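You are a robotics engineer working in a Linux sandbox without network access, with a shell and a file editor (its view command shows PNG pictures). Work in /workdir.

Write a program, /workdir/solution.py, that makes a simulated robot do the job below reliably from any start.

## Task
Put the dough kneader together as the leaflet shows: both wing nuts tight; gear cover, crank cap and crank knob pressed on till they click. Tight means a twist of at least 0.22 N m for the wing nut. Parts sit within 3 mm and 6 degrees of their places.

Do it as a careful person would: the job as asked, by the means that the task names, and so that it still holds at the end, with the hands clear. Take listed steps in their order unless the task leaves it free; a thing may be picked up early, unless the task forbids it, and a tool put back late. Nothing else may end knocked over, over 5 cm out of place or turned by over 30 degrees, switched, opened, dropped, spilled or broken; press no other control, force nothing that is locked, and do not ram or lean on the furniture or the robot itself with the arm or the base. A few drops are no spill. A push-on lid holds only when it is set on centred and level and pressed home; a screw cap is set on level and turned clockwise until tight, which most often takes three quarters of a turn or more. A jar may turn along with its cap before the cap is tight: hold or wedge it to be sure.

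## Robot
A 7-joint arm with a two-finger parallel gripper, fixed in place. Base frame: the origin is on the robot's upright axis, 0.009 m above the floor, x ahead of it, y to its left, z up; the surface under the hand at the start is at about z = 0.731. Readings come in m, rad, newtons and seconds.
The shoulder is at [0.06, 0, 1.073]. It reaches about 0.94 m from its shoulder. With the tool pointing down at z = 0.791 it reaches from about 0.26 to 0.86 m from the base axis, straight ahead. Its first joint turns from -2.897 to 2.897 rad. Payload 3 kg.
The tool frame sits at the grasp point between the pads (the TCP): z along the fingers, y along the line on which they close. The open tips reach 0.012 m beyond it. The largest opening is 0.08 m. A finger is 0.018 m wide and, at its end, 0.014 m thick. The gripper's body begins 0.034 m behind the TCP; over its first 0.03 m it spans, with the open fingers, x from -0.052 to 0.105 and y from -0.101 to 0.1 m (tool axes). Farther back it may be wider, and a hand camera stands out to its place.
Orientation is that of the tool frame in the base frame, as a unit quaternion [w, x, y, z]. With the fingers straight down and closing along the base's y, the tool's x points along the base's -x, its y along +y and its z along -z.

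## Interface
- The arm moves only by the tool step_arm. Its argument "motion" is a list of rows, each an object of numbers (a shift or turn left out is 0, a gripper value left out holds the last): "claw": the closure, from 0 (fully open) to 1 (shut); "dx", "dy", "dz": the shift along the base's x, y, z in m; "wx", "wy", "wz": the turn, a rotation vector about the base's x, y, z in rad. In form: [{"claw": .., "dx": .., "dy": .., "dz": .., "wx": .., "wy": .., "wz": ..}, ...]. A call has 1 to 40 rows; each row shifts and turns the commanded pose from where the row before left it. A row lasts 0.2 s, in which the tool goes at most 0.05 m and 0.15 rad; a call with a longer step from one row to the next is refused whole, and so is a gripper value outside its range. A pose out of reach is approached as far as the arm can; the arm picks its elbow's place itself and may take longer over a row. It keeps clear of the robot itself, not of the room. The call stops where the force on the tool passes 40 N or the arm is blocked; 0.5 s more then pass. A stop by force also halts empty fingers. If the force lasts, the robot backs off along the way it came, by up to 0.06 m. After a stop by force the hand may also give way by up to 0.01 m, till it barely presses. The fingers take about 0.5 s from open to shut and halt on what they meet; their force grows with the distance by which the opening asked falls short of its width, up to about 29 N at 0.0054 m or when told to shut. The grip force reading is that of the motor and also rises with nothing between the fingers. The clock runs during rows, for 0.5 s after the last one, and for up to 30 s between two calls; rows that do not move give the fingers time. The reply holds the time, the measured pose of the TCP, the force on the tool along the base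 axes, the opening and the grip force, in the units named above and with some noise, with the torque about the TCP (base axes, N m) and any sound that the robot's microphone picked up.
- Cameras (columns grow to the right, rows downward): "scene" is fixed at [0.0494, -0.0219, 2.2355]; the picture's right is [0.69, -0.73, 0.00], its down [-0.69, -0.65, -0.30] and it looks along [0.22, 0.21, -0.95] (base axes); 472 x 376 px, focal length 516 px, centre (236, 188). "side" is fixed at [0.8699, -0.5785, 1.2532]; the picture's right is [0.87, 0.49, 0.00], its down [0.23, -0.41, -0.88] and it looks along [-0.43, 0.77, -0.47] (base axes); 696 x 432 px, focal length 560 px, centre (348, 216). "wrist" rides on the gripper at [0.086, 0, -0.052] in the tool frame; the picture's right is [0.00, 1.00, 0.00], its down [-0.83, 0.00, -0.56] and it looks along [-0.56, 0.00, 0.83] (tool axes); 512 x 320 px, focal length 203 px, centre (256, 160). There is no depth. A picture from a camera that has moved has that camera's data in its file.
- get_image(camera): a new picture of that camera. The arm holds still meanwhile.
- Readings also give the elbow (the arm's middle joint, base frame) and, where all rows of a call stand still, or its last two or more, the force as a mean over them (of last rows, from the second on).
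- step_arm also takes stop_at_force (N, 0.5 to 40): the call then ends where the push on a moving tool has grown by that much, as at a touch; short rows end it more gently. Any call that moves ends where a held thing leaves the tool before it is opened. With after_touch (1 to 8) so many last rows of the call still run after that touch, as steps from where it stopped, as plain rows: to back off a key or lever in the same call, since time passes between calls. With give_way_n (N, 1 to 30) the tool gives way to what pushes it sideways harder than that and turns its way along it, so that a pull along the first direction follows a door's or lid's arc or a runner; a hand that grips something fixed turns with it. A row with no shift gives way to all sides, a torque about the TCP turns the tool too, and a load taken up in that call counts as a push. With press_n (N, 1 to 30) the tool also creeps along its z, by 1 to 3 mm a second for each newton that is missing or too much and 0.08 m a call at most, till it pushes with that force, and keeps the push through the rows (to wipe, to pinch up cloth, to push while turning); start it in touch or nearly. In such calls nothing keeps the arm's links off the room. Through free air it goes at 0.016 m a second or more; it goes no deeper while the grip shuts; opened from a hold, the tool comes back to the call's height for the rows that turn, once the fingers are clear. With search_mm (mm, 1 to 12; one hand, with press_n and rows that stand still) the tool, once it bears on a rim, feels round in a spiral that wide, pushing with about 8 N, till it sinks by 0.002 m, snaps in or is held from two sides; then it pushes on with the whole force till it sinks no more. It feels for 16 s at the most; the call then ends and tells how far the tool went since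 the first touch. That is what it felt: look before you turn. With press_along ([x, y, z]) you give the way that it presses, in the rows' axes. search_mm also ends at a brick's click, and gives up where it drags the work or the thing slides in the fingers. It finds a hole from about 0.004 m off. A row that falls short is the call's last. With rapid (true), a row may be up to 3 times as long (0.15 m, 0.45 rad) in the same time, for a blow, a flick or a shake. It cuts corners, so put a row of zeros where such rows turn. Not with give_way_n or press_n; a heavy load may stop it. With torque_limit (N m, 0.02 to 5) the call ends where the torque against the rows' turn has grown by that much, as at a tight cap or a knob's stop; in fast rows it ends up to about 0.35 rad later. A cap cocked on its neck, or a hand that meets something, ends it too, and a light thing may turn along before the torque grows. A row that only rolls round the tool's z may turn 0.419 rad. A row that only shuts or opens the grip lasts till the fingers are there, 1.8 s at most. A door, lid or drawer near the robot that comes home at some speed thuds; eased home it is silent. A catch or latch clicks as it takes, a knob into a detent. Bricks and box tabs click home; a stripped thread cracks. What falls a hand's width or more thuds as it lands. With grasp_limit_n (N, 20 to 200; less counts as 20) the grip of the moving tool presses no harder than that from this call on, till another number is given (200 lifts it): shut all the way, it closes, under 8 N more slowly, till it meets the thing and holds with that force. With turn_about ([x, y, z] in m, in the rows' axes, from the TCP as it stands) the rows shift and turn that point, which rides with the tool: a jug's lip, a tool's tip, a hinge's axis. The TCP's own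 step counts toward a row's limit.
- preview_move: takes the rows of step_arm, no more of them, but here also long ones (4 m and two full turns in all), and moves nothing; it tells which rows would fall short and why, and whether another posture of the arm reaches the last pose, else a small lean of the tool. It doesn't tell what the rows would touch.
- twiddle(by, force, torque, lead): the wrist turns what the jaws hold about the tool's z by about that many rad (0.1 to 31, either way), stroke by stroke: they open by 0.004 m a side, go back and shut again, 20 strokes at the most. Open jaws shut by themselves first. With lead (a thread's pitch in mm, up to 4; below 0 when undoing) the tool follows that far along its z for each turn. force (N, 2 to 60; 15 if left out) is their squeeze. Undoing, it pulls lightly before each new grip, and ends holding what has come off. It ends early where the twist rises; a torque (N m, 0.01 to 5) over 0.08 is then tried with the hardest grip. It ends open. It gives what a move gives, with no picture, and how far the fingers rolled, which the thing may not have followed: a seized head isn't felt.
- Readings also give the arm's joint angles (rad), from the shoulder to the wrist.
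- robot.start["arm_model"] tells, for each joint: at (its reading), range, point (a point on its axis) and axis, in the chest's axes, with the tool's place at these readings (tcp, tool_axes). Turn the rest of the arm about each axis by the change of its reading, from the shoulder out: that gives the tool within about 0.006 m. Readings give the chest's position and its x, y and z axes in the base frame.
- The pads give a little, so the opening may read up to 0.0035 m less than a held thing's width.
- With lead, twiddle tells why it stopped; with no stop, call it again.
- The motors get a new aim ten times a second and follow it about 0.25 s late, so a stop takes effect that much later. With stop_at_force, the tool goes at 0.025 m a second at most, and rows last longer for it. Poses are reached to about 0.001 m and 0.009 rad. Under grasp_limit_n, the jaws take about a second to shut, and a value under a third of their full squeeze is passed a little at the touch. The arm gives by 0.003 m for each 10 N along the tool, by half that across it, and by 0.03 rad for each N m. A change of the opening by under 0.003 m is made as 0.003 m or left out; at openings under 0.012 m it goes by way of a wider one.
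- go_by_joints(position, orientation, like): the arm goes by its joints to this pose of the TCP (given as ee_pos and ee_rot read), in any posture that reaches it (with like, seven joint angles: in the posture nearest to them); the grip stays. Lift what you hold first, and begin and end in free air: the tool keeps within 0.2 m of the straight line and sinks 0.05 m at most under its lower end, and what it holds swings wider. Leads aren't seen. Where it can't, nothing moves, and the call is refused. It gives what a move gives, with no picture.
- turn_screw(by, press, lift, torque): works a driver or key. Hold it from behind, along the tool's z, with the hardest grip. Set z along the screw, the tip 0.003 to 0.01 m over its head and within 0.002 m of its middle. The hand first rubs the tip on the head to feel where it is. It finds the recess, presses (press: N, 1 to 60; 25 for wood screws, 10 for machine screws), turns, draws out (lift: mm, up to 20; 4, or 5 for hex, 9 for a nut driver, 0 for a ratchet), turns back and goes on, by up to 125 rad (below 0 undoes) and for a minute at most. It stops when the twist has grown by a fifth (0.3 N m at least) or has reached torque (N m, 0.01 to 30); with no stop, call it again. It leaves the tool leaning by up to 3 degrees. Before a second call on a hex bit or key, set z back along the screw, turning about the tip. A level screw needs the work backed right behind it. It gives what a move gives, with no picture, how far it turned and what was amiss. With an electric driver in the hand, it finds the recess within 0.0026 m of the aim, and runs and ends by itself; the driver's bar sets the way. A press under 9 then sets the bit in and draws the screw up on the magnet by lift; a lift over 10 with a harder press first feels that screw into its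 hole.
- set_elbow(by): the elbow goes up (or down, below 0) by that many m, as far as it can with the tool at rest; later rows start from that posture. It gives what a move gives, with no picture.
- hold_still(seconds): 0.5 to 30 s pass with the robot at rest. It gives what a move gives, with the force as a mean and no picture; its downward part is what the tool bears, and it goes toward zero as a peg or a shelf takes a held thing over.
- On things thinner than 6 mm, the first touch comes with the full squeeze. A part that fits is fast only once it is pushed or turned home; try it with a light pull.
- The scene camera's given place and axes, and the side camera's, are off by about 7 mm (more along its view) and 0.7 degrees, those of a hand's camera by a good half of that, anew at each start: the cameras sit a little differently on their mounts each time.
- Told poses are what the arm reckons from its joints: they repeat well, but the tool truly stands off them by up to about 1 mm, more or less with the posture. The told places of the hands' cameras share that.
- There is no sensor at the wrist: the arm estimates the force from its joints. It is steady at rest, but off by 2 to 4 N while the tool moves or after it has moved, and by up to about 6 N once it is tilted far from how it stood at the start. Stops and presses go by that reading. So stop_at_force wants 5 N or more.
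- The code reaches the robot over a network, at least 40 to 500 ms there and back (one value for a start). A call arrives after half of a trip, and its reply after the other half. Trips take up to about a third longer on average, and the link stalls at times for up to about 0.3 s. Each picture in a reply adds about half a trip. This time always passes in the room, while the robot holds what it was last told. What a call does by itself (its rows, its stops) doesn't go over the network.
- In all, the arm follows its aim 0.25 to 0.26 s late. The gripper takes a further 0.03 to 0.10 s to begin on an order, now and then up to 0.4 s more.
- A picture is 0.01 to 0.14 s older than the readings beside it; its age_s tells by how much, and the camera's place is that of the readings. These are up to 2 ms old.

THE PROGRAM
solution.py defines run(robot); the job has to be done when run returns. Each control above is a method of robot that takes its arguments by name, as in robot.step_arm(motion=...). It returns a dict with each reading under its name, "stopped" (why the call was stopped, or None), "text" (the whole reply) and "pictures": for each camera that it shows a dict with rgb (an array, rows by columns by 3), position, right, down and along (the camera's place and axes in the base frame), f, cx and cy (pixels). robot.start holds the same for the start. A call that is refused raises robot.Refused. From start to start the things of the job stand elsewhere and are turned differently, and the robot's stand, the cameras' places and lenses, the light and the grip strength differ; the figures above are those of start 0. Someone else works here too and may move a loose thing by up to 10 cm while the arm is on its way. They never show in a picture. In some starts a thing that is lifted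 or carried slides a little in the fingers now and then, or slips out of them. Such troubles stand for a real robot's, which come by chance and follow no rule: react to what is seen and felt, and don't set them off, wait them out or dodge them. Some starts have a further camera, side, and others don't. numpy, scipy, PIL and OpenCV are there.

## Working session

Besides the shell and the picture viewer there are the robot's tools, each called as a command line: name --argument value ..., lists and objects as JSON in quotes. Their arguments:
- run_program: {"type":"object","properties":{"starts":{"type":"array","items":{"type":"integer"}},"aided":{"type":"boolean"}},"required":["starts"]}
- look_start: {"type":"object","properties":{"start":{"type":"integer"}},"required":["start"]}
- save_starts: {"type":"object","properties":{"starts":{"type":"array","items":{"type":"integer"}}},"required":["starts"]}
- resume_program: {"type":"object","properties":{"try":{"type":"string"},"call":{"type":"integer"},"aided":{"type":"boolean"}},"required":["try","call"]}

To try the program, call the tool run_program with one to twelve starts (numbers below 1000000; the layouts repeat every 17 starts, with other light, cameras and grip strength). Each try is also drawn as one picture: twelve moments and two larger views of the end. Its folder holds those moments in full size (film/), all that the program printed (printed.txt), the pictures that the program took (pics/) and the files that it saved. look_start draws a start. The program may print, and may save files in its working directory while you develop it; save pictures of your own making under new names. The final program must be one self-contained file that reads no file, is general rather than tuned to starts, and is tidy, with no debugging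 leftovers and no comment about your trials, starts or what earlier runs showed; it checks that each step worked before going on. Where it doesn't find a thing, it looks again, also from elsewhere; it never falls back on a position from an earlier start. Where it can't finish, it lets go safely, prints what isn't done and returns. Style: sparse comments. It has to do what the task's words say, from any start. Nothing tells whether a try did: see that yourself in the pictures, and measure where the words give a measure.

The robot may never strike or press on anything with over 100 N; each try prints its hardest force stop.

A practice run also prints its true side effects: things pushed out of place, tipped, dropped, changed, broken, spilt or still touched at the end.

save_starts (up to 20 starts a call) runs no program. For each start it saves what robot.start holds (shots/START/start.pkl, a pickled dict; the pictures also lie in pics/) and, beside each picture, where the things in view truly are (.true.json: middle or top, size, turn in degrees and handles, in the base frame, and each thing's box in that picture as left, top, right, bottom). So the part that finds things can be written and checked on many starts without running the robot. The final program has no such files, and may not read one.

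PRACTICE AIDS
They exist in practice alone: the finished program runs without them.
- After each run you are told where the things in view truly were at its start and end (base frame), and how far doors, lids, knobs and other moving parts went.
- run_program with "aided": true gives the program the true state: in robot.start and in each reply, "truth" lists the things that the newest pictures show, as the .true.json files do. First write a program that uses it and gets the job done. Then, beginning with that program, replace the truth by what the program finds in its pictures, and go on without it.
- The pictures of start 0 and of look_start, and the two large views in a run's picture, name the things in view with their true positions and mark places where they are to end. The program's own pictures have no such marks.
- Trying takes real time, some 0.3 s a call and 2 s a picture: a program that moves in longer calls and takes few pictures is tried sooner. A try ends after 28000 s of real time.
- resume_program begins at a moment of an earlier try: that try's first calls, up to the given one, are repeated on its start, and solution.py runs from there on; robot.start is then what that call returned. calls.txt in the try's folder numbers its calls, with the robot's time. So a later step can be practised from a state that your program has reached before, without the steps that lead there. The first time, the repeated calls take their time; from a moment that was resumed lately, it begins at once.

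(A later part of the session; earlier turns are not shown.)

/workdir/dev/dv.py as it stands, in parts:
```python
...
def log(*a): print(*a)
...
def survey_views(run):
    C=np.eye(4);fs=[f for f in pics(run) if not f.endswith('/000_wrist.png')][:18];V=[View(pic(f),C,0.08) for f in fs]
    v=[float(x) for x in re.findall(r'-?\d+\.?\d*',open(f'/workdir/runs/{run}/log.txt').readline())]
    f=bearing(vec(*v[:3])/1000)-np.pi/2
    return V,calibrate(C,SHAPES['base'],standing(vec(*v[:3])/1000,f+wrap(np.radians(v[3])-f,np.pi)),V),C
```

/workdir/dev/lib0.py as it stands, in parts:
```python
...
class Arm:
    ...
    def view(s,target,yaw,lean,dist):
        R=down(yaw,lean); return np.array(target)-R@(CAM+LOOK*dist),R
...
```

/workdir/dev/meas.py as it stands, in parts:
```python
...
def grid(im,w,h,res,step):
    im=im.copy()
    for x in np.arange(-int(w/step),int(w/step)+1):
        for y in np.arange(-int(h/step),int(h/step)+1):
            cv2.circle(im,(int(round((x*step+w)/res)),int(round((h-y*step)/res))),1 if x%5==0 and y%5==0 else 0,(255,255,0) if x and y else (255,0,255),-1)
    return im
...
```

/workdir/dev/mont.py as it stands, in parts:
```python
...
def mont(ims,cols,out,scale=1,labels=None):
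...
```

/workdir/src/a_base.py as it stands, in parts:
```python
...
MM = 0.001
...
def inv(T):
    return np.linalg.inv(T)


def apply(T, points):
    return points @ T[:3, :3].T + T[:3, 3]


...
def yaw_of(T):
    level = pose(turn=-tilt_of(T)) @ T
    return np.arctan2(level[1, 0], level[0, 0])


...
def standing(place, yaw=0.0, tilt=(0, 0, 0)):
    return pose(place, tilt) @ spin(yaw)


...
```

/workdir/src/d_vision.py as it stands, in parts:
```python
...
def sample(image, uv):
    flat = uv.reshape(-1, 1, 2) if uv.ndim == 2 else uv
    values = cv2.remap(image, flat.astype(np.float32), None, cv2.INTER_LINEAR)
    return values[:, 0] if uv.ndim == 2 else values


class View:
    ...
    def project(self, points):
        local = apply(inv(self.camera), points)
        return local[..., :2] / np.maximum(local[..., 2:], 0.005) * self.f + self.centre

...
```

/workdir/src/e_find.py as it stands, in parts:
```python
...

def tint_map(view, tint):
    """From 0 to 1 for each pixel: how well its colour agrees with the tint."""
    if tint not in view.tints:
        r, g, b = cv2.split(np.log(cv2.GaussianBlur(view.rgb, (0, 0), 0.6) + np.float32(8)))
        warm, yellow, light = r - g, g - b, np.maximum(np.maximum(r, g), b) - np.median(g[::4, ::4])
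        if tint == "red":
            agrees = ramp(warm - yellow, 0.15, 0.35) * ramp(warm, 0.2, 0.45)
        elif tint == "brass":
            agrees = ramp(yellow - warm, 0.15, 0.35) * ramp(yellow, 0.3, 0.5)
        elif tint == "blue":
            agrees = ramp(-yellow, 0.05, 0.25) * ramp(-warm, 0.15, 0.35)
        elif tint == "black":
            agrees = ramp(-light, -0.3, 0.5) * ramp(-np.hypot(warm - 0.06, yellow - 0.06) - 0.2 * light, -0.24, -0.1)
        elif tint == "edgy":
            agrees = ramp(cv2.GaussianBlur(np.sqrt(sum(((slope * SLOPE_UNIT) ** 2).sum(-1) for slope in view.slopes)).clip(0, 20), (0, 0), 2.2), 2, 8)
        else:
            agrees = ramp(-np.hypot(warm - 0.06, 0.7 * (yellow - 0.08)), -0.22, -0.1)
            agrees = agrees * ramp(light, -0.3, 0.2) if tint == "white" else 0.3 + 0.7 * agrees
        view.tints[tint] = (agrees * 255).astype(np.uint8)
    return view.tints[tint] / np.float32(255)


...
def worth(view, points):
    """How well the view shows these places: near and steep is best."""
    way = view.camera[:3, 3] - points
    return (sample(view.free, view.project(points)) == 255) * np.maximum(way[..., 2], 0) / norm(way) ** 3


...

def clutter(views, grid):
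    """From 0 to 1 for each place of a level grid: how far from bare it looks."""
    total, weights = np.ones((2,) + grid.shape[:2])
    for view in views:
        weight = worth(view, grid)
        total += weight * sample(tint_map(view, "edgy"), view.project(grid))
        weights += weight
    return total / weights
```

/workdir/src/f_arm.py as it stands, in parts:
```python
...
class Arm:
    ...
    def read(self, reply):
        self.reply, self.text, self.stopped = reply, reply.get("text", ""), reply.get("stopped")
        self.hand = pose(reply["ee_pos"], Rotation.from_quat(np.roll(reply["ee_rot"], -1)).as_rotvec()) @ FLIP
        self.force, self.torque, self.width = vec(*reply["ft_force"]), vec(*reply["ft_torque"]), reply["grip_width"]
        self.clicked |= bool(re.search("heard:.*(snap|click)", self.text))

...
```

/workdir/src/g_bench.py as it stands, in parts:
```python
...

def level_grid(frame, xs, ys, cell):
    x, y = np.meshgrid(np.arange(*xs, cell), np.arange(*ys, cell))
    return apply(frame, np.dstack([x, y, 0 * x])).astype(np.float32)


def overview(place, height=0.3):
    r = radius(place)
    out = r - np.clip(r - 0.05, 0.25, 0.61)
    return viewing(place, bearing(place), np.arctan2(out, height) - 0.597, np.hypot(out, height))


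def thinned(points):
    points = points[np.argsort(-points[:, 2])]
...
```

```bash
cd /workdir && cat src/h_handle.py src/i_job.py; cat build.sh dev/harness.py tmp/full.py dev/dv.py
```

```text
# ---------------------------------------------------------------- taking and leaving things

class Grip:
    """A place to pinch (mm). The pads meet the part at z, with the grasp point further back."""

    def __init__(self, z, back, width, count=24, phase=0.0, x=0, y=0, slope=0.0, cost=0):
        self.back, self.width, self.cost = back * MM, width * MM, cost
        self.frames = [shift(x * MM) @ spin(phase + k * TURN / count) @ pose((0, y * MM, z * MM), (slope, 0, 0))
                       for k in range(count)]


GRIPS = dict(
    bowl=[Grip(81, 4, 4, y=-80, slope=0.17), Grip(81, 4, 4, y=80, slope=-0.17)],
    shaft=[Grip(114, 4, 10, 6, np.pi / 6)], blade=[Grip(43, 6, 22)], sleeve=[Grip(94, 4, 20)],
    bridge=[Grip(4, 4, 58, 2)], washer=[Grip(0.8, 6.2, 16)], bush=[Grip(12.5, 8.5, 26)],
    nut=[Grip(6, 8, 16, 2), Grip(14, 6, 36, 2, np.pi / 2, cost=1)],
    gear=[Grip(14, 7.5, 22), Grip(5, 8, 48, cost=8)], pinion=[Grip(28, 5, 15), Grip(9, 6, 24, cost=8)],
    cover=[Grip(22, 6, 58, 2, x=10)], dripper=[Grip(38, 8.5, 35)], rod=[Grip(75, 8, 18)], knob=[Grip(23, 4, 26)],
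    crank=[Grip(7, 7.5, 22, 2), Grip(5, 8.5, 14, 2, x=36, cost=2)], cap=[Grip(5.5, 8.5, 18)])
LEANS = np.radians((-45, -40, -35, -30, -22, -15, -8, 0, 8, 15, 22, 30, 35, 40, 45))
TIPPY = dict(shaft=8, sleeve=8, dripper=20, rod=20, washer=20, bridge=8)
BLOCKED = 30


class Grasp:
    """A hand at a thing, and where the thing will then be in the hand."""

    def __init__(self, hand, hold, width, cost):
        self.hand, self.hold, self.width, self.cost = hand, hold, width, cost
        self.opening = min(width + 0.014, 0.08)


def off_floor(hand, width, floor):
    """The hand, moved so that its tips clear the floor, and how far it had to go up."""
    tips = finger_boxes(width + 0.014)
    lack = max(floor - lowest(hand, tips), 0)
    if abs(hand[2, 0]) > 0.2:
        hand = hand @ shift(np.clip(lack / hand[2, 0], -5 * MM, 5 * MM))
    lack = max(floor - lowest(hand, tips), 0)
    return shift(z=lack) @ hand, lack


def grasps_of(thing, floor):
    T = thing.T
    if not thing.kind.period:
        T = T @ spin(np.arctan2(T[2, 1], T[2, 0]))
    for grip in GRIPS[thing.kind.name]:
        for at in (T @ frame for frame in grip.frames):
            if T[2, 2] > 0.9:
                hands = [(at @ pose(turn=(0, -lean, 0)), 6 * abs(lean) + bool(lean)) for lean in LEANS]
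            else:
                yaw = np.arctan2(-at[0, 1], at[1, 1])
                hands = [(leaning(at[:3, 3], yaw, lean), 20 * at[2, 1] ** 2) for lean in LEANS if abs(at[2, 1]) < 0.5]
            for hand, cost in hands:
                hand, raised = off_floor(hand @ shift(z=grip.back), grip.width, floor)
                if raised < 4 * MM:
                    yield Grasp(hand, inv(hand) @ thing.T, grip.width, grip.cost + cost + 2 * raised / MM)


def leaving_pose(kind, hold):
    """The most upright pose in which a hand can leave its load on the level z = 0."""
    tries = [np.eye(4)] + [pose(turn=(0, lean, 0)) @ pose(turn=turn_of(hold)) for lean in np.arange(-0.8, 0.81, 0.05)]
    results = []
    for T in tries:
        T = shift(z=-apply(T, kind.shape.cloud)[:, 2].min()) @ pose(-apply(T, kind.middle) * (1, 1, 0)) @ T
        hand = T @ inv(hold)
        drop = max(0, 1 * MM - lowest(hand, finger_boxes(0.03)), 12 * MM - lowest(hand, BODY))
        results.append((shift(z=drop) @ T, np.arccos(np.clip(T[2, 2], -1, 1)) + (drop / 0.025) ** 2))
    return min(results, key=second)


class Handler(Bench):
    def strain(self, points, T, opening):
        """How awkward it is to bring the hand to T; BLOCKED or more if it can't be done."""
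        if not in_reach(T) or T[2, 2] < 0.5:
            return 10 * BLOCKED
        gap = min(room(points, T @ shift(z=z), hand_boxes(opening)) for z in (0, 0.03, 0.07))
        gap = min(gap, lowest(T, BODY) - self.table - 9 * MM, forearm_room(points, T))
        return (BLOCKED * (ramp(gap, 3 * MM, 0) + ramp(gap, 0, -0.02)) + 3 * ramp(gap, 0.02, 0) ** 2
                + 0.1 * (roll_of(T) - 0.5) ** 2 + 2 * abs(radius(T[:3, 3]) - 0.5))

    def choose_grasp(self, thing, goals, points):
        """The best grasp, and whether it can take the thing straight to one of the goals."""
        kind, floor = thing.kind, max(thing.cloud[:, 2].min(), self.table)
        propped = kind.name in ("washer", "bridge") and 12 * MM < floor - self.table < 24 * MM
        grasps = list(grasps_of(thing, floor + 1 * MM - propped * 8 * MM))
        for grasp in grasps:
            grasp.cost += self.strain(points, grasp.hand, grasp.opening)
            if propped and kind.name == "washer":
                grasp.cost += 20 * abs(grasp.hand[:3, 1] @ self.base.T[:3, 1])
        best, others = (2 * BLOCKED, None, False), self.obstacles(thing)
        for grasp in sorted(grasps, key=lambda grasp: grasp.cost)[:60]:
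            if grasp.cost < best[0]:
                cost = grasp.cost + 5 + TIPPY.get(kind.name, 0) + 15 * leaving_pose(kind, grasp.hold)[1]
                options = [best, (cost, grasp, False)]
                if goals and (kind.name != "nut" or grasp.hold[2, 2] > 0.999 and grasp.width < 0.02):
                    cost = min(self.strain(others, goal @ inv(grasp.hold), grasp.width + 0.008) for goal in goals)
                    options.append((grasp.cost + cost + 30 * (1 - grasp.hold[2, 2]) - 3, grasp, True))
                best = min(options, key=lambda option: option[0])
        log('  grasp', kind.name, '%.1f' % best[0], best[1] and '%s cost %.1f roll %.2f lean %.0f' % (show(best[1].hold), best[1].cost, roll_of(best[1].hand), np.degrees(norm(tilt_of(best[1].hand)))), best[2])
        return best[1:]

    def take(self, thing, grasp):
        arm = self.arm
        depth = apply(grasp.hold, thing.kind.shape.cloud)[:, 2].max()
        above = reachable(grasp.hand @ shift(z=min(depth, 0.03) + 0.027))
        self.travel(above, grasp.opening)
        arm.settle(grasp.hand, tolerance=0.5 * MM)
        if not alike(arm.hand, grasp.hand, 3 * MM, 0.05):
            log('  blocked', show(inv(grasp.hand) @ arm.hand), extra(arm))
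            tips = np.outer((1, -1), (0, grasp.opening / 2 + 7 * MM, 0)) - 12 * MM * UP
            self.felt = np.r_[self.felt, apply(arm.hand, tips)]
            arm.line(above)
            raise Trouble("something is in the way of the fingers")
        if arm.stopped:
            arm.line(shift(z=0.5 * MM) @ arm.hand)
        arm.jaws(0)
        log('  closed', arm.width, arm.force, show(inv(grasp.hand) @ arm.hand))
        if arm.width < max(grasp.width - 6 * MM, 1 * MM) or arm.width > grasp.width + 3 * MM:
            arm.jaws(grasp.opening)
            arm.line(above)
            raise Trouble("the fingers missed the part")
        self.held, self.felt, arm.loaded = thing, self.felt[:0], True
        self.hold = pose((inv(arm.hand) @ grasp.hand)[:3, 3] * (1, 0, 1)) @ grasp.hold
        arm.follow([reachable(shift(z=z * MM) @ arm.aim) for z in (2, 5, 9, 14, 20, 29, 41, 55, 55)])
        self.track(10)

    def track(self, blur=3):
        """Sees how the load sits in the hand now."""
        kind, (view,) = self.held.kind, self.seeing([self.arm.look()], self.held)
        slack = (1, 1, 4, 1.5, 3, 6 if kind.period or kind.name == "bowl" else 0)
        tries = [fit(kind.shape, shift(z=z * MM) @ view.hand @ self.hold, [view], slack, sigmas, view.hand)
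                 for z, sigmas in ((0, (1.5, 1, 0.7, 0.7)), (0, np.geomspace(blur, 0.7, 8)), (-3, (3, 2, 1, 0.7)),
                                   (-7, (3, 2, 1, 0.7)), (3, (3, 2, 1, 0.7)))]
        T, edges = max(tries[1:] + [(tries[0][0], tries[0][1] + 0.02)], key=second)
        log('   track', show(inv(view.hand) @ T @ inv(self.hold)), np.array([m for _, m in tries]), self.arm.width)
        if edges > 0.45 * kind.typical:
            self.hold = inv(view.hand) @ T
        return view

    def let_go(self):
        arm, thing = self.arm, self.held
        depth = apply(self.hold, thing.kind.shape.cloud)[:, 2].max()
        thing.T, self.held, arm.loaded = arm.hand @ self.hold, None, False
        arm.follow([arm.hand] * 3, min(arm.width + 0.01, 0.08))
        arm.line(reachable(arm.aim @ shift(z=min(depth, 0.03) + 0.03)), 0.008)

    def free_spot(self, points):
        """A pose for the load on a bare part of the table, between the other things."""
        kind = self.held.kind
        rest = leaving_pose(kind, self.hold)[0]
        mess = maximum_filter(cv2.GaussianBlur(self.clutter, (0, 0), 1), int((0.7 * kind.span + 0.025) / 0.0015))
        spots, mess = self.grid[::4, ::4].reshape(-1, 3), mess[::4, ::4].ravel()
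        sides = ConvexHull(self.stations[:, :2]).equations
        gaps = np.array([norm(points[::3, :2] - spot[:2]).min() for spot in spots]) - kind.span
        costs = (10 * mess + 20 * ramp(gaps, 0.08, 0.01) ** 2 + 2 * norm(spots - self.arm.hand[:3, 3])
                 + 100 * ramp(abs(norm(spots[:, :2] - SHOULDER[:2]) - 0.55), 0.17, 0.3)
                 + 100 * ((spots[:, :2] @ sides[:, :2].T + sides[:, 2]).max(1) > 0.02))
        options = [(T, costs[k] + self.strain(points, T @ inv(self.hold), self.arm.width + 0.01))
                   for k in np.argsort(costs)[:150:3]
                   for T in (standing(spots[k], yaw) @ rest for yaw in np.arange(12) * TURN / 12)]
        log('  spot', show(inv(self.base.T) @ min(options, key=second)[0]), min(options, key=second)[1])
        return min(options, key=second)[0]

    def put_down(self, points):
        hand = self.free_spot(points) @ inv(self.hold)
        self.travel(reachable(shift(z=0.03) @ hand))
        self.arm.line(shift(z=-1 * MM) @ hand, 2 * MM, stop_at_force=7)
        self.let_go()

    def fetch(self, thing, goals):
        """Takes the thing so that it can go to one of the goals, setting it down on the way if need be."""
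        for _ in range(7):
            self.locate(thing)
            grasp, direct = self.choose_grasp(thing, goals, self.obstacles(thing))
            if grasp is None:
                self.felt = self.felt[:0]
                break
            self.take(thing, grasp)
            if direct:
                return
            self.put_down(self.obstacles())
        raise Trouble(f"the {thing.kind.name} can't be taken as it lies")


# ---------------------------------------------------------------- the job

class Seat:
    """Where a part goes on the base (mm). It meets its mate at the height entry above that, is pushed
    from the height snug on and let go at the height loose. rub: the circle and turn that work it in."""

    def __init__(self, name, x, z, entry, mate, snug=1.5, loose=0.0, push=8, rub=(1.2, 0.25), clicks=False):
        self.name, self.mate, self.push, self.rub, self.clicks = name, mate, push, rub, clicks
        self.place, self.entry, self.snug, self.loose = vec(x, 0, z) * MM, entry * MM, snug * MM, loose * MM


STEPS = [
    Seat("bowl", 0, DECK, 5, "base", snug=2, rub=(2.5, 0)),
    Seat("shaft", 0, 30, 20, "bowl"),
    Seat("blade", 0, 34, 105.5, "shaft", snug=48, loose=46, push=0, rub=(1, 0.2)),
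    *[Seat("sleeve", x, DECK, POST_TOP - DECK, "base") for x in (-POST_X, POST_X)],
    Seat("bridge", 0, 125, POST_TOP - 125, "base", push=12, rub=(1.2, 0.008)),
    *[Seat("washer", x, BRIDGE_TOP, 9.6, "base", snug=8.2, loose=5.5, push=0) for x in (-POST_X, POST_X)],
    *[Seat("nut", x, 134.6, 8, "base", snug=9, loose=7.5, push=5) for x in (-POST_X, POST_X)],
    Seat("bush", 0, 125, 35, "shaft"),
    Seat("gear", 0, 141, 19, "shaft", rub=(0.8, 0.2)),
    Seat("pinion", PIN_X, BRIDGE_TOP, 21.5, "gear", rub=(0.6, 0.3)),
    Seat("cover", 0, BRIDGE_TOP, 19, "pinion", snug=4, push=30, rub=(1, 0.03), clicks=True),
    Seat("dripper", DRIPPER_X, 115.5, 17.5, "bridge", snug=4),
    Seat("rod", ROD_X, 67.5, 65.5, "bridge"),
    Seat("crank", PIN_X, 168, 13, "pinion", rub=(0.8, 0.15)),
    Seat("cap", PIN_X, 181, 9, "pinion", snug=5, push=30, clicks=True),
    Seat("knob", PIN_X + CRANK_ARM, 176, 19, "crank", snug=6, push=30, clicks=True),
]


def spiral(k):
    return 0.45 * MM * np.sqrt(k) * heading(2.4 * k)


class Job(Handler):
    reviewed = None

    def part(self, name, fitted=True):
        return next((thing for thing in self.things
                     if thing.kind.name == name and (thing.fitted == fitted or thing is self.base)), None)

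    def nominal(self, seat):
        return self.base.T @ pose(seat.place)

    def goals(self, seat):
        """The poses in which the part sits right, and how far its mate's top stands off them."""
        bridge, mate = self.part("bridge"), self.part(seat.mate)
        T = self.nominal(seat)
        if bridge and mate is not self.base:
            T = at_level(standing(apply(bridge.T, seat.place * (1, 0, 0)), yaw_of(bridge.T)), T[2, 3])
        offset, period = np.zeros(3), KINDS[seat.name].period or TURN / 24
        if mate is not None:
            turned = yaw_of(inv(T) @ mate.T)
            if seat.mate == "shaft":
                offset = (apply(mate.T, 0.13 * UP) - T[:3, 3]) * (1, 1, 0)
            elif seat.name in ("shaft", "crank", "cap", "knob"):
                pin = dict(bowl=(0, 0, 25), pinion=(0, 0, 50), crank=(CRANK_ARM, 0, 25))[seat.mate]
                T[:2, 3] = apply(mate.T, vec(*pin) * MM)[:2]
            if seat.name in ("blade", "gear", "crank"):
                T = T @ spin(wrap(turned, TURN / 6))
            elif seat.name == "pinion":
                T = T @ spin(-2.2 * wrap(turned, mate.kind.period))
        period = np.pi if seat.name in HEXES else period
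        return [T @ spin(angle) for angle in np.arange(0, TURN - 0.01, period)], offset

    def review(self, seat, *things):
        """Looks closely at a seat and corrects the poses of the base, the bridge and these things."""
        top = apply(self.nominal(seat), UP * SHAPES[seat.name].bounds[1, 2])
        views = self.circle(top)
        T, edges = fit(self.base.kind.shape, self.base.T, self.seeing(views, self.base), (3, 3, 1, 0, 0, 2),
                       (4, 2.5, 1.5, 1, 0.7))
        log('  review base', show(inv(self.base.T) @ T), '%.2f' % edges)
        if edges > 0.45:
            self.move(self.base, T)
        else:
            self.locate(self.base)
            views = self.circle(apply(self.nominal(seat), UP * SHAPES[seat.name].bounds[1, 2]))
        bridge = self.part("bridge")
        if bridge:
            bridge.T, _ = fit(bridge.kind.shape, bridge.T, self.seeing(views, bridge), (1, 1, 0, 0, 0, 0.5))
            log('  review bridge', show(inv(self.base.T) @ bridge.T))
        for thing in dict.fromkeys(things):
            if thing not in (None, self.base) and (thing is not bridge or seat.name == "bridge"):
                kind = thing.kind
                self.seeing(views, thing)
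                T, thing.merit = refine(kind, thing.T, views, 3)
                T = levelled(kind, T, views)
                thing.T = keyed(kind, T, views) if kind.name == "pinion" else T
                log('  review', kind.name, show(inv(self.base.T) @ thing.T), '%.2f' % thing.merit)
< truncated lines 278-292 >
...      break
                try:
                    self.locate(thing)
                    grasp, _ = self.choose_grasp(thing, [], self.obstacles(thing))
                    if grasp is None or self.handy(thing, points):
                        break
                    self.take(thing, grasp)
                    self.put_down(points)
                except Trouble as trouble:
                    self.recover(trouble)

    def height(self, goal):
        return (self.arm.hand @ self.hold)[2, 3] - goal[2, 3]

    def rub(self, circle, turn, rows=24):
        """Works the part about its place under a light push."""
        centre = self.arm.aim @ self.hold
        path = [pose(heading(0.9 * k) * circle * size) @ centre @ spin(turn * size * np.sin(0.4 * k)) @ inv(self.hold)
                for k, size in enumerate(np.sqrt(abs(np.sin(np.arange(rows + 1) * np.pi / rows))))]
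        self.arm.follow(path + path[-1:] * 2, press_n=5, press_along=[0, 0, -1])

    def insert(self, seat):
        """Lowers the part onto its seat, feeling round where it catches."""
        arm, points = self.arm, self.obstacles()
        goals, offset = self.goals(seat)
        goal = min(goals, key=lambda T: self.strain(points, T @ inv(self.hold), arm.width + 0.01)
                   - 2 * (seat.name == "nut") * roll_of(T @ inv(self.hold)))

        def aimed(height, miss=np.zeros(3)):
            lead = offset * ramp(height, seat.entry - 0.022, seat.entry - 0.006)
            return pose(miss + lead + height * UP) @ goal @ inv(self.hold)

        self.travel(aimed(seat.entry + 0.025))
        tips = np.outer((1, -1), (POST_X * MM * (seat.name == "bridge"), 0, 0))
        for _ in range(2):
            self.track()
            arm.settle(aimed(seat.entry + 3 * MM), apply(self.hold, tips))
        log('  settled', show(inv(goal) @ arm.hand @ self.hold), offset * 1000)
        centre, misses, deepest = np.zeros(3), 0, seat.entry
        for attempt in range(9):
            heights = [self.height(goal)]
            while heights[-1] > seat.loose - 2 * MM:
                heights.append(heights[-1] - (5 if seat.loose + 0.01 < heights[-1] < seat.entry - 0.018 else 2) * MM)
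            miss = centre + spiral(misses)
            arm.follow([aimed(max(z, seat.loose - 2 * MM), miss) for z in heights + heights[-1:]], stop_at_force=7)
            log('  lower', attempt, show(inv(goal) @ arm.hand @ self.hold), arm.force, extra(arm)[:40])
            if self.height(goal) > seat.snug and misses % 2 == 0:
                self.rub(seat.rub[0] * MM * (1 + misses / 12), seat.rub[1])
                log('  rub', show(inv(goal) @ arm.hand @ self.hold), arm.force, extra(arm))
            if self.height(goal) < seat.snug or misses % 2 == 1:
                self.track()
            if self.height(goal) < seat.snug:
                return goal
            misses += 1
            if self.height(goal) < deepest - 3 * MM:
                centre, misses, deepest = miss, 0, self.height(goal)
            lifted = self.height(goal) + 2 * MM
            arm.follow([aimed(lifted, miss)] * 2 + [aimed(lifted, centre + spiral(misses))] * 2)
        arm.line(aimed(seat.entry + 0.02), 5 * MM)
        raise Trouble(f"the {seat.name} does not go in")

    def push_home(self, seat, goal):
        arm = self.arm
        if seat.name == "bridge":
            self.rub(seat.rub[0] * MM, seat.rub[1])
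        elif seat.name in ("gear", "crank"):
            askew = wrap(yaw_of(inv(self.base.T) @ arm.hand @ self.hold), np.pi)
            arm.line(arm.aim @ self.hold @ spin(-askew) @ inv(self.hold), torque_limit=0.5)
        for force in (12, 18, 24, 30) if seat.clicks else [seat.push]:
            if force and not arm.clicked:
                arm.press(force)
                log('  press', force, show(inv(goal) @ arm.hand @ self.hold), arm.force, extra(arm))

    def thumb(self, thing):
        """Presses on the top of a part with the shut fingers."""
        arm, points = self.arm, self.obstacles(thing)
        hands = [standing(thing.top + 17 * MM * UP, yaw_of(self.base.T) + k * TURN / 4) for k in range(4)]
        hand = min(hands, key=lambda T: self.strain(points, T, 0))
        self.travel(shift(z=0.01) @ hand, 0)
        arm.settle(hand)
        arm.rise(-0.01, 2 * MM, stop_at_force=7)
        for force in (20, 30, 30):
            if not arm.clicked:
                arm.press(force, 10)
                log('  thumb', force, show(inv(hand) @ arm.hand), arm.force, extra(arm))
        arm.rise(0.04)

    def watch_nut(self, nut, seat):
        """The height of the nut above its seat."""
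        bridge, view = self.part("bridge"), self.arm.look()
        T, _ = fit(bridge.kind.shape, bridge.T, self.seeing([view], bridge), (1, 1, 0, 0, 0, 0.5))
        self.move(self.base, T @ inv(bridge.T) @ self.base.T)
        self.seeing([view], nut)
        nut.T, edges = max((fit(nut.kind.shape, shift(z=z * MM) @ nut.T @ spin(angle), [view], (0.2, 0.2, 2, 0, 0, 20))
                            for z in (0, -1) for angle in np.arange(10) * np.pi / 10), key=second)
        log('   nut', show(inv(self.nominal(seat)) @ nut.T), '%.2f' % edges)
        if edges < 0.3:
            raise Trouble("the nut came off its post")
        return nut.T[2, 3] - self.nominal(seat)[2, 3]

    def roll(self, angle, step, **options):
        count = int(np.ceil(abs(angle) / step))
        path = [self.arm.aim @ spin(angle * min(k / count, 1)) for k in range(1, count + 2)]
        return self.arm.follow(path, **options)

    def tighten(self, seat):
        """Starts the held nut, spins it down by its wings and twists it tight."""
        arm, nut = self.arm, self.held
        self.roll(ROLLS[0] + 0.1 - roll_of(arm.aim), 0.14, press_n=5)
        nut.T, nut.fitted = at_level(self.nominal(seat), (arm.hand @ self.hold)[2, 3]), True
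        self.held, arm.loaded = None, False
        for stroke in range(30):
            arm.follow([arm.hand] * 2, 0.05)
            self.roll(2.2 - roll_of(arm.aim), 0.4, rapid=True)
            gap = self.watch_nut(nut, seat)
            roll = ROLLS[1] - (ROLLS[1] - roll_of(nut.T) + 0.2) % np.pi
            hand = standing(nut.T[:3, 3] + 15 * MM * UP, bearing(nut.T[:3, 3]) + roll)
            arm.follow(swing(arm.aim, hand, 0.005, 0.4) + [hand] * 2, rapid=True)
            arm.trust(0.6)
            angle = max(ROLLS[0] - roll, -np.pi - 0.4)
            if gap > 1.2 * MM:
                arm.follow([hand] * 2, 0.019)
                self.roll(angle, 0.4, rapid=True, torque_limit=0.45)
            else:
                arm.follow([hand] * 4, 0)
                if not self.roll(angle, 0.1, torque_limit=0.4):
                    self.roll(-0.12, 0.04)
                twist = arm.torque[2]
                log('   twist', arm.torque, arm.force, extra(arm))
                arm.jaws(0.05)
                log('   open', arm.torque)
                if twist - arm.torque[2] > 0.33:
                    nut.T = standing(nut.T[:3, 3], yaw_of(arm.hand) + 0.45)
                    return arm.rise(0.03)
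        arm.rise(0.03)
        raise Lost("the nut does not get tight")

    def recover(self, trouble):
        """Notes where a load was lost."""
        log('TROUBLE', trouble, extra(self.arm))
        if isinstance(trouble, Lost):
            raise trouble
        if self.held and not self.arm.loaded:
            self.held.T, self.held = at_level(self.arm.hand @ self.hold, self.table), None
        self.reviewed = None

    def attempt(self, seat, thing, following):
        if self.reviewed is None or abs(self.reviewed.place[0] - seat.place[0]) > 0.05:
            self.review(seat, self.part(seat.mate))
        if not self.held:
            self.fetch(thing, [shift(z=seat.loose) @ goal for goal in self.goals(seat)[0]])
        self.arm.clicked = False
        goal = self.insert(seat)
        self.push_home(seat, goal)
        if seat.name == "nut":
            self.tighten(seat)
        else:
            self.let_go()
            thing.T, thing.fitted = goal, True
        if seat.clicks and not self.arm.clicked:
            self.thumb(thing)
        self.review(seat, thing, following and self.part(following.mate))
        miss = thing.middle - apply(self.goals(seat)[0][0], thing.kind.middle)
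        log('  PLACED', seat.name, miss * 1000, np.degrees(norm(tilt_of(thing.T))), thing.merit)
        seen = thing.merit > 0.5 and norm(miss) < 3 * MM and norm(tilt_of(thing.T)) * thing.kind.size < 3 * MM
        if not (self.arm.clicked if seat.clicks else seen or seat.name == "nut"):
            raise Trouble(f"the {seat.name} does not sit right")

    def mount(self, seat, following):
        thing = self.part(seat.name, fitted=False)
        for _ in range(3):
            try:
                return self.attempt(seat, thing, following)
            except Trouble as trouble:
                thing.fitted = False
                self.recover(trouble)
        raise Lost(f"the {seat.name} could not be fitted")
#!/bin/bash
cd /workdir; if [ -n "$1" ]; then cat src/*.py dev/harness.py "$@" > solution.py; else cat src/*.py > solution.py; fi; python3 -m py_compile solution.py && wc -l solution.py


# ======== development harness
import pickle as _pk, time as _tm, re as _re, os as _os, resource as _rs
np.set_printoptions(precision=2,suppress=True,linewidth=200)
_LOG=open('log.txt','w')
def log(*a): print(*a,file=_LOG,flush=True)
def show(T): return f"{T[:3,3]*1000} yaw {np.degrees(yaw_of(T)):.1f} tilt {np.degrees(tilt_of(T)[:2]).round(1)}"
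def extra(a): return ' | '.join(l for l in a.text.split('\n') if l.split(':')[0] not in ('t','ee_pos','ee_rot','ft_force','mean force','ft_torque','grip_width','grasp_force','joint angles','elbow','chest position','chest axes','stops so far') and not l.startswith('joints allow'))
class Spy:
    def __init__(s,robot,n=0): s._r=robot;s.start=robot.start;s.Refused=robot.Refused;s.n=n;s.p=0;s.f=open('texts.txt','w')
    def __getattr__(s,name):
        fn=getattr(s._r,name)
        def call(**kw):
            o=fn(**kw);s.n+=1;s.p+=name=='get_image'
            print('#',s.n,name,{k:(len(v) if k=='motion' else v) for k,v in kw.items()},'\n',o.get('text'),file=s.f,flush=True)
            for l in o.get('text','').split('\n'):
                if 'sound' in l or 'heard' in l: log('   SOUND',s.n,l)
            return o
        return call
def save_state(b,tag):
    n=b.arm.robot.n
    d={k:v for k,v in vars(b).items() if k in ('table','stations','grid','clutter')} if tag=='survey' else {'table':b.table}
    _pk.dump(dict(n=n,d=d,seat=b.arm.seat,aim=b.arm.aim,things=[{k:v for k,v in vars(t).items() if k!='kind'} for t in b.things]),open(f'state_{tag}.pkl','wb'))
    log('== state',tag,'call',n,'pic',b.arm.robot.p,'t',b.arm.reply['t'],'cpu %.0f'%_tm.process_time(),'MB',_rs.getrusage(0).ru_maxrss//1024,_tm.strftime('%H:%M:%S'))
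def load_state(robot,run,tag,first=None):
    d=_pk.load(open(f'/workdir/runs/{run}/state_{tag}.pkl','rb'));b=Job(Spy(robot,d['n']));b.arm.seat[:]=d['seat'];b.arm.aim=d['aim']
    vars(b).update(_pk.load(open(f'/workdir/runs/{first or run}/state_survey.pkl','rb'))['d']);vars(b).update(d['d'])
    for t,v in zip(b.things,d['things']): vars(t).update(v)
    return b
def steps(b,first=0,last=99):
    for k in range(first,min(last+1,len(STEPS))):
        log('STEP',k,STEPS[k].name);b.mount(STEPS[k],(STEPS+[None])[k+1]);save_state(b,k)
def run(robot):
    try:
        b=Job(Spy(robot));b.survey();save_state(b,'survey');b.gather();save_state(b,'gather');steps(b);b.arm.rise(0.05);log('ALL DONE')
    except Exception:
        import traceback;log('FAILED',traceback.format_exc())
import os;os.environ['OMP_NUM_THREADS']='1';os.environ['OPENBLAS_NUM_THREADS']='1'
import sys,glob,pickle,time;sys.path.insert(0,'/workdir/dev')
from mont import mont
for f in sorted(glob.glob('/workdir/src/*.py')): exec(compile(open(f).read(),f,'exec'))
np.set_printoptions(precision=2,suppress=True,linewidth=200)
def show(T): return f"{T[:3,3]*1000} yaw {np.degrees(yaw_of(T)):.1f} tilt {np.degrees(norm(tilt_of(T))):.1f}"
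def over(shape,T,v,size=380,pad=1.15,draw=True,focus=None):
    uv=v.project(apply(T,shape.cloud if focus is None else focus));c=(uv.min(0)+uv.max(0))/2;h=max((uv.max(0)-uv.min(0)).max()/2*pad,8);k=size/2/h
    M=np.array([[-k,0,size/2+k*c[0]],[0,-k,size/2+k*c[1]]])
    im=cv2.warpAffine(v.rgb[:,:,::-1].copy(),M,(size,size),flags=cv2.INTER_CUBIC)
    if draw:
        o=Outline(shape,T,v)
        for p in v.project(apply(T,o.points)):
            q=M@[*p,1];cv2.circle(im,(int(q[0]*16),int(q[1]*16)),12,(255,0,255),-1,cv2.LINE_AA,4)
    return im
def truthT(t): return standing(vec(*t['centre'][:2],t['foot_top_z'][0]),np.radians(t['yaw']))
STARTS=[0,1,2,3,4,5,6,7,8,9,10,11,12,13,15,16]
def load(st):
    S=pickle.load(open(glob.glob(f'/workdir/runs/00[67]_start{st}/shots.pkl')[0],'rb'));C=np.eye(4)
    V=[View(s['pic'],C,0.08) for s in S];T={t['name']:truthT(t) for t in S[0]['truth']}
    calibrate(C,SHAPES['bridge'],T['kneader bridge'],V[14:23])
    th={}
    for s in S:
        for t in s['truth']: th[(t['name'],round(t['centre'][0],2),round(t['centre'][1],2))]=t
    return V,T,list(th.values()),C
NAMES={'dough blade':'blade','post washer':'washer','steel pinion':'pinion','water dripper':'dripper','gear cover':'cover','brass bush':'bush','large gear':'gear','breaker rod':'rod','drive shaft':'shaft','pillar sleeve':'sleeve','kneader base':'base','kneader crank':'crank','kneader bowl':'bowl','kneader bridge':'bridge','wing nut':'nut','crank knob':'knob','crank cap':'cap'}
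def truth_parts(th):
    out=[]
    for t in th:
        n=NAMES[t['name']];c=SHAPES[n].cloud;m=(c.min(0)+c.max(0))/2;T=truthT(t)@shift(-m[0],-m[1])
        if not any(a==n and norm(T[:3,3]-b[:3,3])<.01 for a,b,_ in out): out.append((n,T,t))
    return out
import json
cv2.setNumThreads(1)
def pic(f):
    j=json.load(open(f[:-4]+'.json'));j['rgb']=cv2.imread(f)[:,:,::-1];return j
def pics(run): return sorted(glob.glob(f'/workdir/runs/{run}/pics/*_wrist.png'),key=lambda f:int(f.split('/')[-1].split('_')[0]))
from pm import picfile
def log(*a): print(*a)
class R0: start=dict(ee_pos=[.4,.2,1.05],ee_rot=[0,0,1,0],ft_force=[0,0,0],ft_torque=[0,0,0],grip_width=.08)
def state(run,tag,first=None):
    d=pickle.load(open(f'/workdir/runs/{run}/state_{tag}.pkl','rb'));b=Job(R0);b.arm.seat[:]=d['seat']
    vars(b).update(pickle.load(open(f'/workdir/runs/{first or run}/state_survey.pkl','rb'))['d']);vars(b).update(d['d'])
    for t,v in zip(b.things,d['things']): vars(t).update(v)
    return b
import re
def survey_views(run):
    C=np.eye(4);fs=[f for f in pics(run) if not f.endswith('/000_wrist.png')][:18];V=[View(pic(f),C,0.08) for f in fs]
    v=[float(x) for x in re.findall(r'-?\d+\.?\d*',open(f'/workdir/runs/{run}/log.txt').readline())]
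    f=bearing(vec(*v[:3])/1000)-np.pi/2
    return V,calibrate(C,SHAPES['base'],standing(vec(*v[:3])/1000,f+wrap(np.radians(v[3])-f,np.pi)),V),C
```

```bash
cd /workdir && sed -n 85,115p src/i_job.py; cat dev/sum.sh dev/calls.py dev/pm.py dev/sub.py dev/mont.py; cat tmp/f2.py tmp/o2.py; ls runs | tail -40; ls runs/023_start0
```

```text
        for thing in dict.fromkeys(things):
            if thing not in (None, self.base) and (thing is not bridge or seat.name == "bridge"):
                kind = thing.kind
                self.seeing(views, thing)
                T, thing.merit = refine(kind, thing.T, views, 3)
                T = levelled(kind, T, views)
                thing.T = keyed(kind, T, views) if kind.name == "pinion" else T
                log('  review', kind.name, show(inv(self.base.T) @ thing.T), '%.2f' % thing.merit)
        self.reviewed = seat

    def handy(self, thing, points):
        goals = [standing(self.base.T[:3, 3] + 0.2 * UP, yaw) for yaw in (0, 2, 4)]
        grasp, direct = self.choose_grasp(thing, goals, points)
        return direct and grasp.hold[2, 2] > 0.98

    def gather(self):
        """Moves the parts that lie out of easy reach, or not upright, while there is room for it."""
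        to_come = np.vstack([apply(self.nominal(seat), SHAPES[seat.name].cloud) for seat in STEPS[:6]])
        for thing in self.things:
            points = thinned(np.r_[self.obstacles(thing), to_come])
            for _ in range(6):
                if thing.kind.name in ("base", "bowl", *TIPPY) or self.handy(thing, points):
                    break
                try:
                    self.locate(thing)
                    grasp, _ = self.choose_grasp(thing, [], self.obstacles(thing))
                    if grasp is None or self.handy(thing, points):
                        break
                    self.take(thing, grasp)
                    self.put_down(points)
                except Trouble as trouble:
#!/bin/bash
# summary of runs
for d in "$@"; do echo "## $(basename $d): $(grep '== state' $d/log.txt | tail -1 | cut -c4-)"; awk '/^STEP/{s=$2" "$3} /^TROUBLE|^ALL DONE|thud|crack/{print "   ["s"] "substr($0,1,110)}' $d/log.txt | uniq -c | head -${N:-8}; grep -A99 FAILED $d/log.txt | grep -v '^$' | tail -1 | cut -c1-150; done
import sys,re
c=open('/workdir/runs/'+sys.argv[1]+'/texts.txt').read()[2:].split('\n# ')
for y in c:
    if int(sys.argv[2])<=int(y.split()[0])<=int(sys.argv[3]):
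        print(re.sub(r"[{}']|step_arm |motion': |ee_pos: |ft_force: |grip_width: ",'',' '.join(l.strip() for l in y.split('\n') if re.match(r'\d|ee_pos|grip_w|heard|stopped|ft_force|the |out of',l)))[:170])
# montage by call number:  pm.py cols scale run:call ...
import sys,glob,re,cv2;sys.path.insert(0,'/workdir/dev')
from mont import mont
def picfile(run,call):
    n=[int(m) for m in re.findall(r'# (\d+) get_image',open(f'/workdir/runs/{run}/texts.txt').read())]
    fs=sorted(glob.glob(f'/workdir/runs/{run}/pics/*_wrist.png'),key=lambda f:int(f.split('/')[-1].split('_')[0]))
    fs=fs[len(fs)-len(n):];k=min(range(len(n)),key=lambda i:(n[i]<call)*1e4+abs(n[i]-call));return fs[k]
if __name__=='__main__':
    a=[x.split(':') for x in sys.argv[3:]]
    for k,x in enumerate(a):
        if len(x)==1: a[k]=[a[k-1][0],x[0]]
    mont([cv2.imread(picfile(r,int(c))) for r,c in a],int(sys.argv[1]),'/workdir/tmp/a.png',float(sys.argv[2]),[':'.join(x) for x in a])
def sub(p,*pairs):
    s=open(p).read()
    for a,b in pairs:
        assert s.count(a)==1,(p,a,s.count(a))
        s=s.replace(a,b)
    open(p,'w').write(s)
import cv2,numpy as np,sys,pickle
def mont(ims,cols,out,scale=1,labels=None):
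    ims=[cv2.resize(i,None,fx=scale,fy=scale,interpolation=cv2.INTER_CUBIC) if scale!=1 else i.copy() for i in ims]
    H=max(i.shape[0] for i in ims);W=max(i.shape[1] for i in ims)
    rows=(len(ims)+cols-1)//cols
    o=np.zeros((rows*H,cols*W,3),np.uint8)
    for k,i in enumerate(ims):
        r,c=divmod(k,cols);o[r*H:r*H+i.shape[0],c*W:c*W+i.shape[1]]=i
        if labels: cv2.putText(o,str(labels[k]),(c*W+3,r*H+14),0,0.5,(0,255,255),1,cv2.LINE_AA)
    cv2.imwrite(out,o)
if __name__=='__main__':
    mont([cv2.imread(f) for f in sys.argv[3:]],int(sys.argv[1]),'/workdir/tmp/a.png',float(sys.argv[2]),[f.split('/')[-1][:-4] for f in sys.argv[3:]])
import sys;sys.path.insert(0,'/workdir/dev');sys.path.insert(0,'/workdir/tmp')
from f1 import *
M=[]
for st in eval(sys.argv[1]):
    d=pickle.load(open(f'/workdir/tmp/found{st}.pkl','rb'));b=Job(FakeRobot)
    S=pickle.load(open(glob.glob(f'/workdir/runs/00[67]_start{st}/shots.pkl')[0],'rb'));TP=truth_parts([t for s in S for t in s['truth']]);out=[]
    for t,(T,m) in zip(b.things,d['things']): t.T,t.merit=T,m
    for t in b.things[1:]:
        n=t.kind.name;tr=[Y for m,Y,_ in TP if m==n]
        if t.T is None: out.append(f'{n} NONE');continue
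        e=min([norm((t.T[:3,3]-Y[:3,3])[:2]) for Y in tr]+[1]) if len(tr)>=(2 if n in('nut','washer','sleeve') else 1) else 0
        if e>.012 or t.T[2,2]<.998: out.append(f'{n} {t.merit:.2f} d{e*1000:.0f} {(apply(inv(b.base.T),t.T[:3,3])*1000).astype(int)} tilt {np.degrees(np.arccos(t.T[2,2].clip(-1,1))):.0f}')
    print(st,'; '.join(out));M.append([t.merit*t.kind.typical for t in b.things])
for t,m in zip(b.things,np.array(M).T): print(t.kind.name,np.sort(m))
exec(open('/workdir/dev/dv.py').read())
class R: start=dict(ee_pos=[.4,.2,1.05],ee_rot=[0,0,1,0],ft_force=[0,0,0],ft_torque=[0,0,0],grip_width=.08)
def state(run,tag,first):
    d=pickle.load(open(f'/workdir/runs/{run}/state_{tag}.pkl','rb'));b=Job(R);b.arm.seat[:]=d['seat']
    vars(b).update(pickle.load(open(f'/workdir/runs/{first}/state_survey.pkl','rb'))['d']);vars(b).update(d['d'])
    for t,v in zip(b.things,d['things']): vars(t).update(v)
    return b
b=state('022_start4',13,'019_start4')
for k in range(14,19):
    s=STEPS[k];t=b.part(s.name,False);goals=b.goals(s)[0]
    g,_=b.choose_grasp(t,goals,b.obstacles(t))
    print(s.name,np.array([b.strain(b.obstacles(t),T@inv(g.hold),g.width+.01) for T in goals]).round(0))
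    t.T,t.fitted=goals[0],True
007_start1
007_start10
007_start11
007_start12
007_start15
007_start16
007_start3
007_start4
007_start5
007_start7
007_start8
007_start9
008_start14
008_start4
009_start4
010_start4
011_start4
012_start4
013_start4
014_start4
015_start4
016_start4
017_start4
018_start4
019_start4
020_start4
021_start4
022_start4
023_start0
023_start1
023_start11
023_start12
023_start13
023_start15
023_start2
023_start3
023_start5
023_start6
023_start7
023_start8
calls.txt
film
film.png
log.txt
pics
printed.txt
solution.py
texts.txt
```

View /workdir/start0/pics/000_side.png

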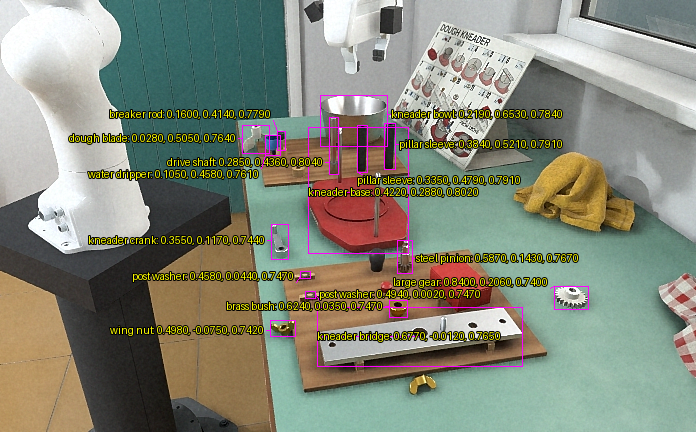

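```bash
cd /workdir && mkdir -p bak && cp -r src bak/src_023 && python3 - <<'E'
s=open('src/e_find.py').read()
i=s.index('def clutter(')
s=s[:i]+'''def disc(cells):
    return cv2.getStructuringElement(cv2.MORPH_ELLIPSE, (2 * cells + 1,) * 2)


def depth_in(mask):
    return cv2.distanceTransform(mask.astype(np.uint8), cv2.DIST_L2, 3) * Ground.CELL


class Ground:
    """A map round the base: bare table, wooden boards and foreign things."""
    CELL, BOARD = 3 * MM, 8 * MM

    def __init__(self, frame, views):
        self.grid = level_grid(frame, (-0.62, 0.66), (-0.26, 0.46), self.CELL)
        self.frame = standing(self.grid[0, 0], yaw_of(frame))
        weights = np.array([worth(view, self.grid) for view in views])
        hues = np.array([sample(hue_of(view)[..., :2].copy(), view.project(self.grid)) for view in views])
        warm, yellow = np.moveaxis(hues - np.median(hues[weights > 0], 0), -1, 0)
        bare, wood = (((abs(warm - w) < dw) * (abs(yellow - y) < dy) * weights).sum(0) / (weights.sum(0) + 1e-6)
                      for w, dw, y, dy in ((-0.05, 0.15, 0, 0.14), (0.45, 0.22, 0.26, 0.17)))
        self.open = bare + wood > 0.3
        wood = cv2.morphologyEx((self.open & (wood > bare)).astype(np.uint8), cv2.MORPH_OPEN, disc(3)) > 0
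        self.boards = depth_in(~wood) < depth_in(bare < 0.4)
        self.foreign = cv2.morphologyEx((~self.open).astype(np.uint8), cv2.MORPH_OPEN, disc(12)) > 0

    def at(self, layer, points):
        cells = np.round(apply(inv(self.frame), points)[..., 1::-1] / self.CELL).astype(int)
        return layer[tuple(np.moveaxis(np.clip(cells, 0, np.array(layer.shape) - 1), -1, 0))]
'''
s=s.replace('''def tint_map(view, tint):''','''def level_grid(frame, xs, ys, cell):
    x, y = np.meshgrid(np.arange(*xs, cell), np.arange(*ys, cell))
    return apply(frame, np.dstack([x, y, 0 * x])).astype(np.float32)


def hue_of(view):
    """How warm, how yellow and how light each pixel is."""
    r, g, b = cv2.split(np.log(cv2.GaussianBlur(view.rgb, (0, 0), 0.6) + np.float32(8)))
    return cv2.merge([r - g, g - b, np.maximum(np.maximum(r, g), b) - np.median(g[::4, ::4])])


def tint_map(view, tint):''')
s=s.replace('''        r, g, b = cv2.split(np.log(cv2.GaussianBlur(view.rgb, (0, 0), 0.6) + np.float32(8)))
        warm, yellow, light = r - g, g - b, np.maximum(np.maximum(r, g), b) - np.median(g[::4, ::4])
''','''        warm, yellow, light = cv2.split(hue_of(view))
''')
open('src/e_find.py','w').write(s)
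E
cat > tmp/g1.py <<'E'
exec(open('/workdir/dev/dv.py').read())
ims=[]
for st in (0,1,2,3,5,6,7,8,11,12,13,15):
    V,T,C=survey_views(f'023_start{st}');g=Ground(T,V)
    im=np.zeros(g.open.shape+(3,),np.uint8);im[g.open]=(60,160,60);im[g.boards]//=2;im[g.boards]+=np.uint8((10,40,110));im[g.foreign,0]=255
    ims.append(im[::-1])
mont(ims,3,'/workdir/tmp/a.png',1,(0,1,2,3,5,6,7,8,11,12,13,15))
E
time python3 tmp/g1.py
```

```text
real	0m10.077s
user	0m9.575s
sys	0m0.397s
```

View /workdir/tmp/a.png

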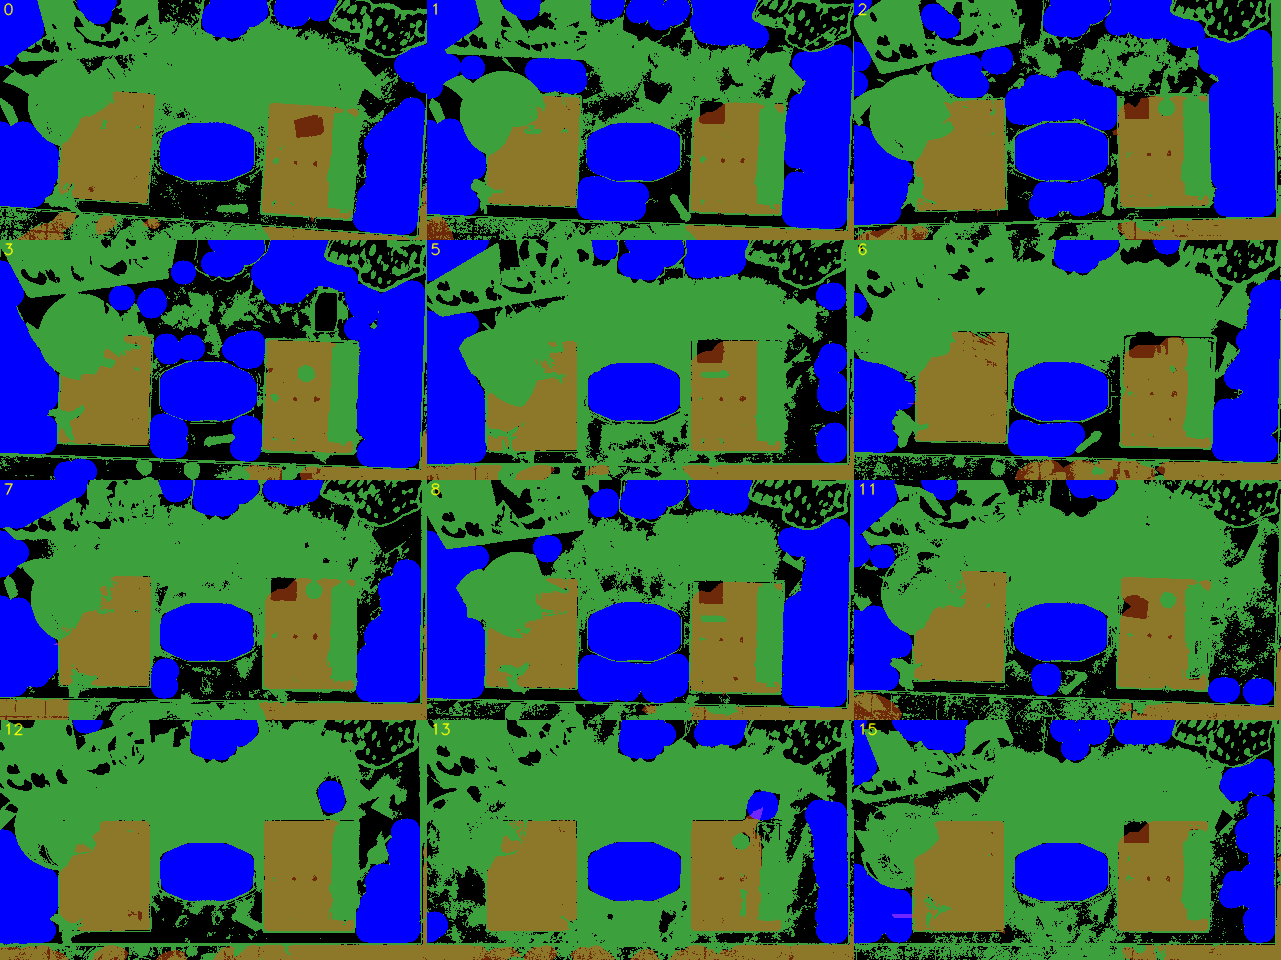

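```bash
cd /workdir && cat > tmp/g2.py <<'E'
exec(open('/workdir/dev/dv.py').read())
ims=[];H=[]
for st in (0,2,6,13):
    V,T,C=survey_views(f'023_start{st}');grid=level_grid(T,(-.62,.66),(-.26,.46),.003)
    W=np.array([worth(v,grid) for v in V]);hs=np.array([sample(hue_of(v),v.project(grid)) for v in V]);rg=np.array([sample(v.rgb,v.project(grid)) for v in V])
    m=(hs*W[...,None]).sum(0)/(W.sum(0)+1e-6)[...,None];c=(rg*W[...,None]).sum(0)/(W.sum(0)+1e-6)[...,None]
    ims+= [c[::-1,:,::-1].astype(np.uint8)]+[cv2.applyColorMap((np.clip(m[::-1,:,k]*300+128,0,255)).astype(np.uint8),cv2.COLORMAP_JET) for k in (0,1)]
    print(st,np.percentile(m[...,0],(5,15,25,35,50,60)))
mont(ims,3,'/workdir/tmp/a.png',1)
E
python3 tmp/g2.py
```

```text
0 [-0.28 -0.26 -0.24 -0.21 -0.05  0.01]
2 [-0.27 -0.25 -0.24 -0.22 -0.06  0.02]
6 [-0.2  -0.18 -0.13 -0.1   0.02  0.12]
13 [-0.22 -0.19 -0.15 -0.1  -0.    0.09]
```

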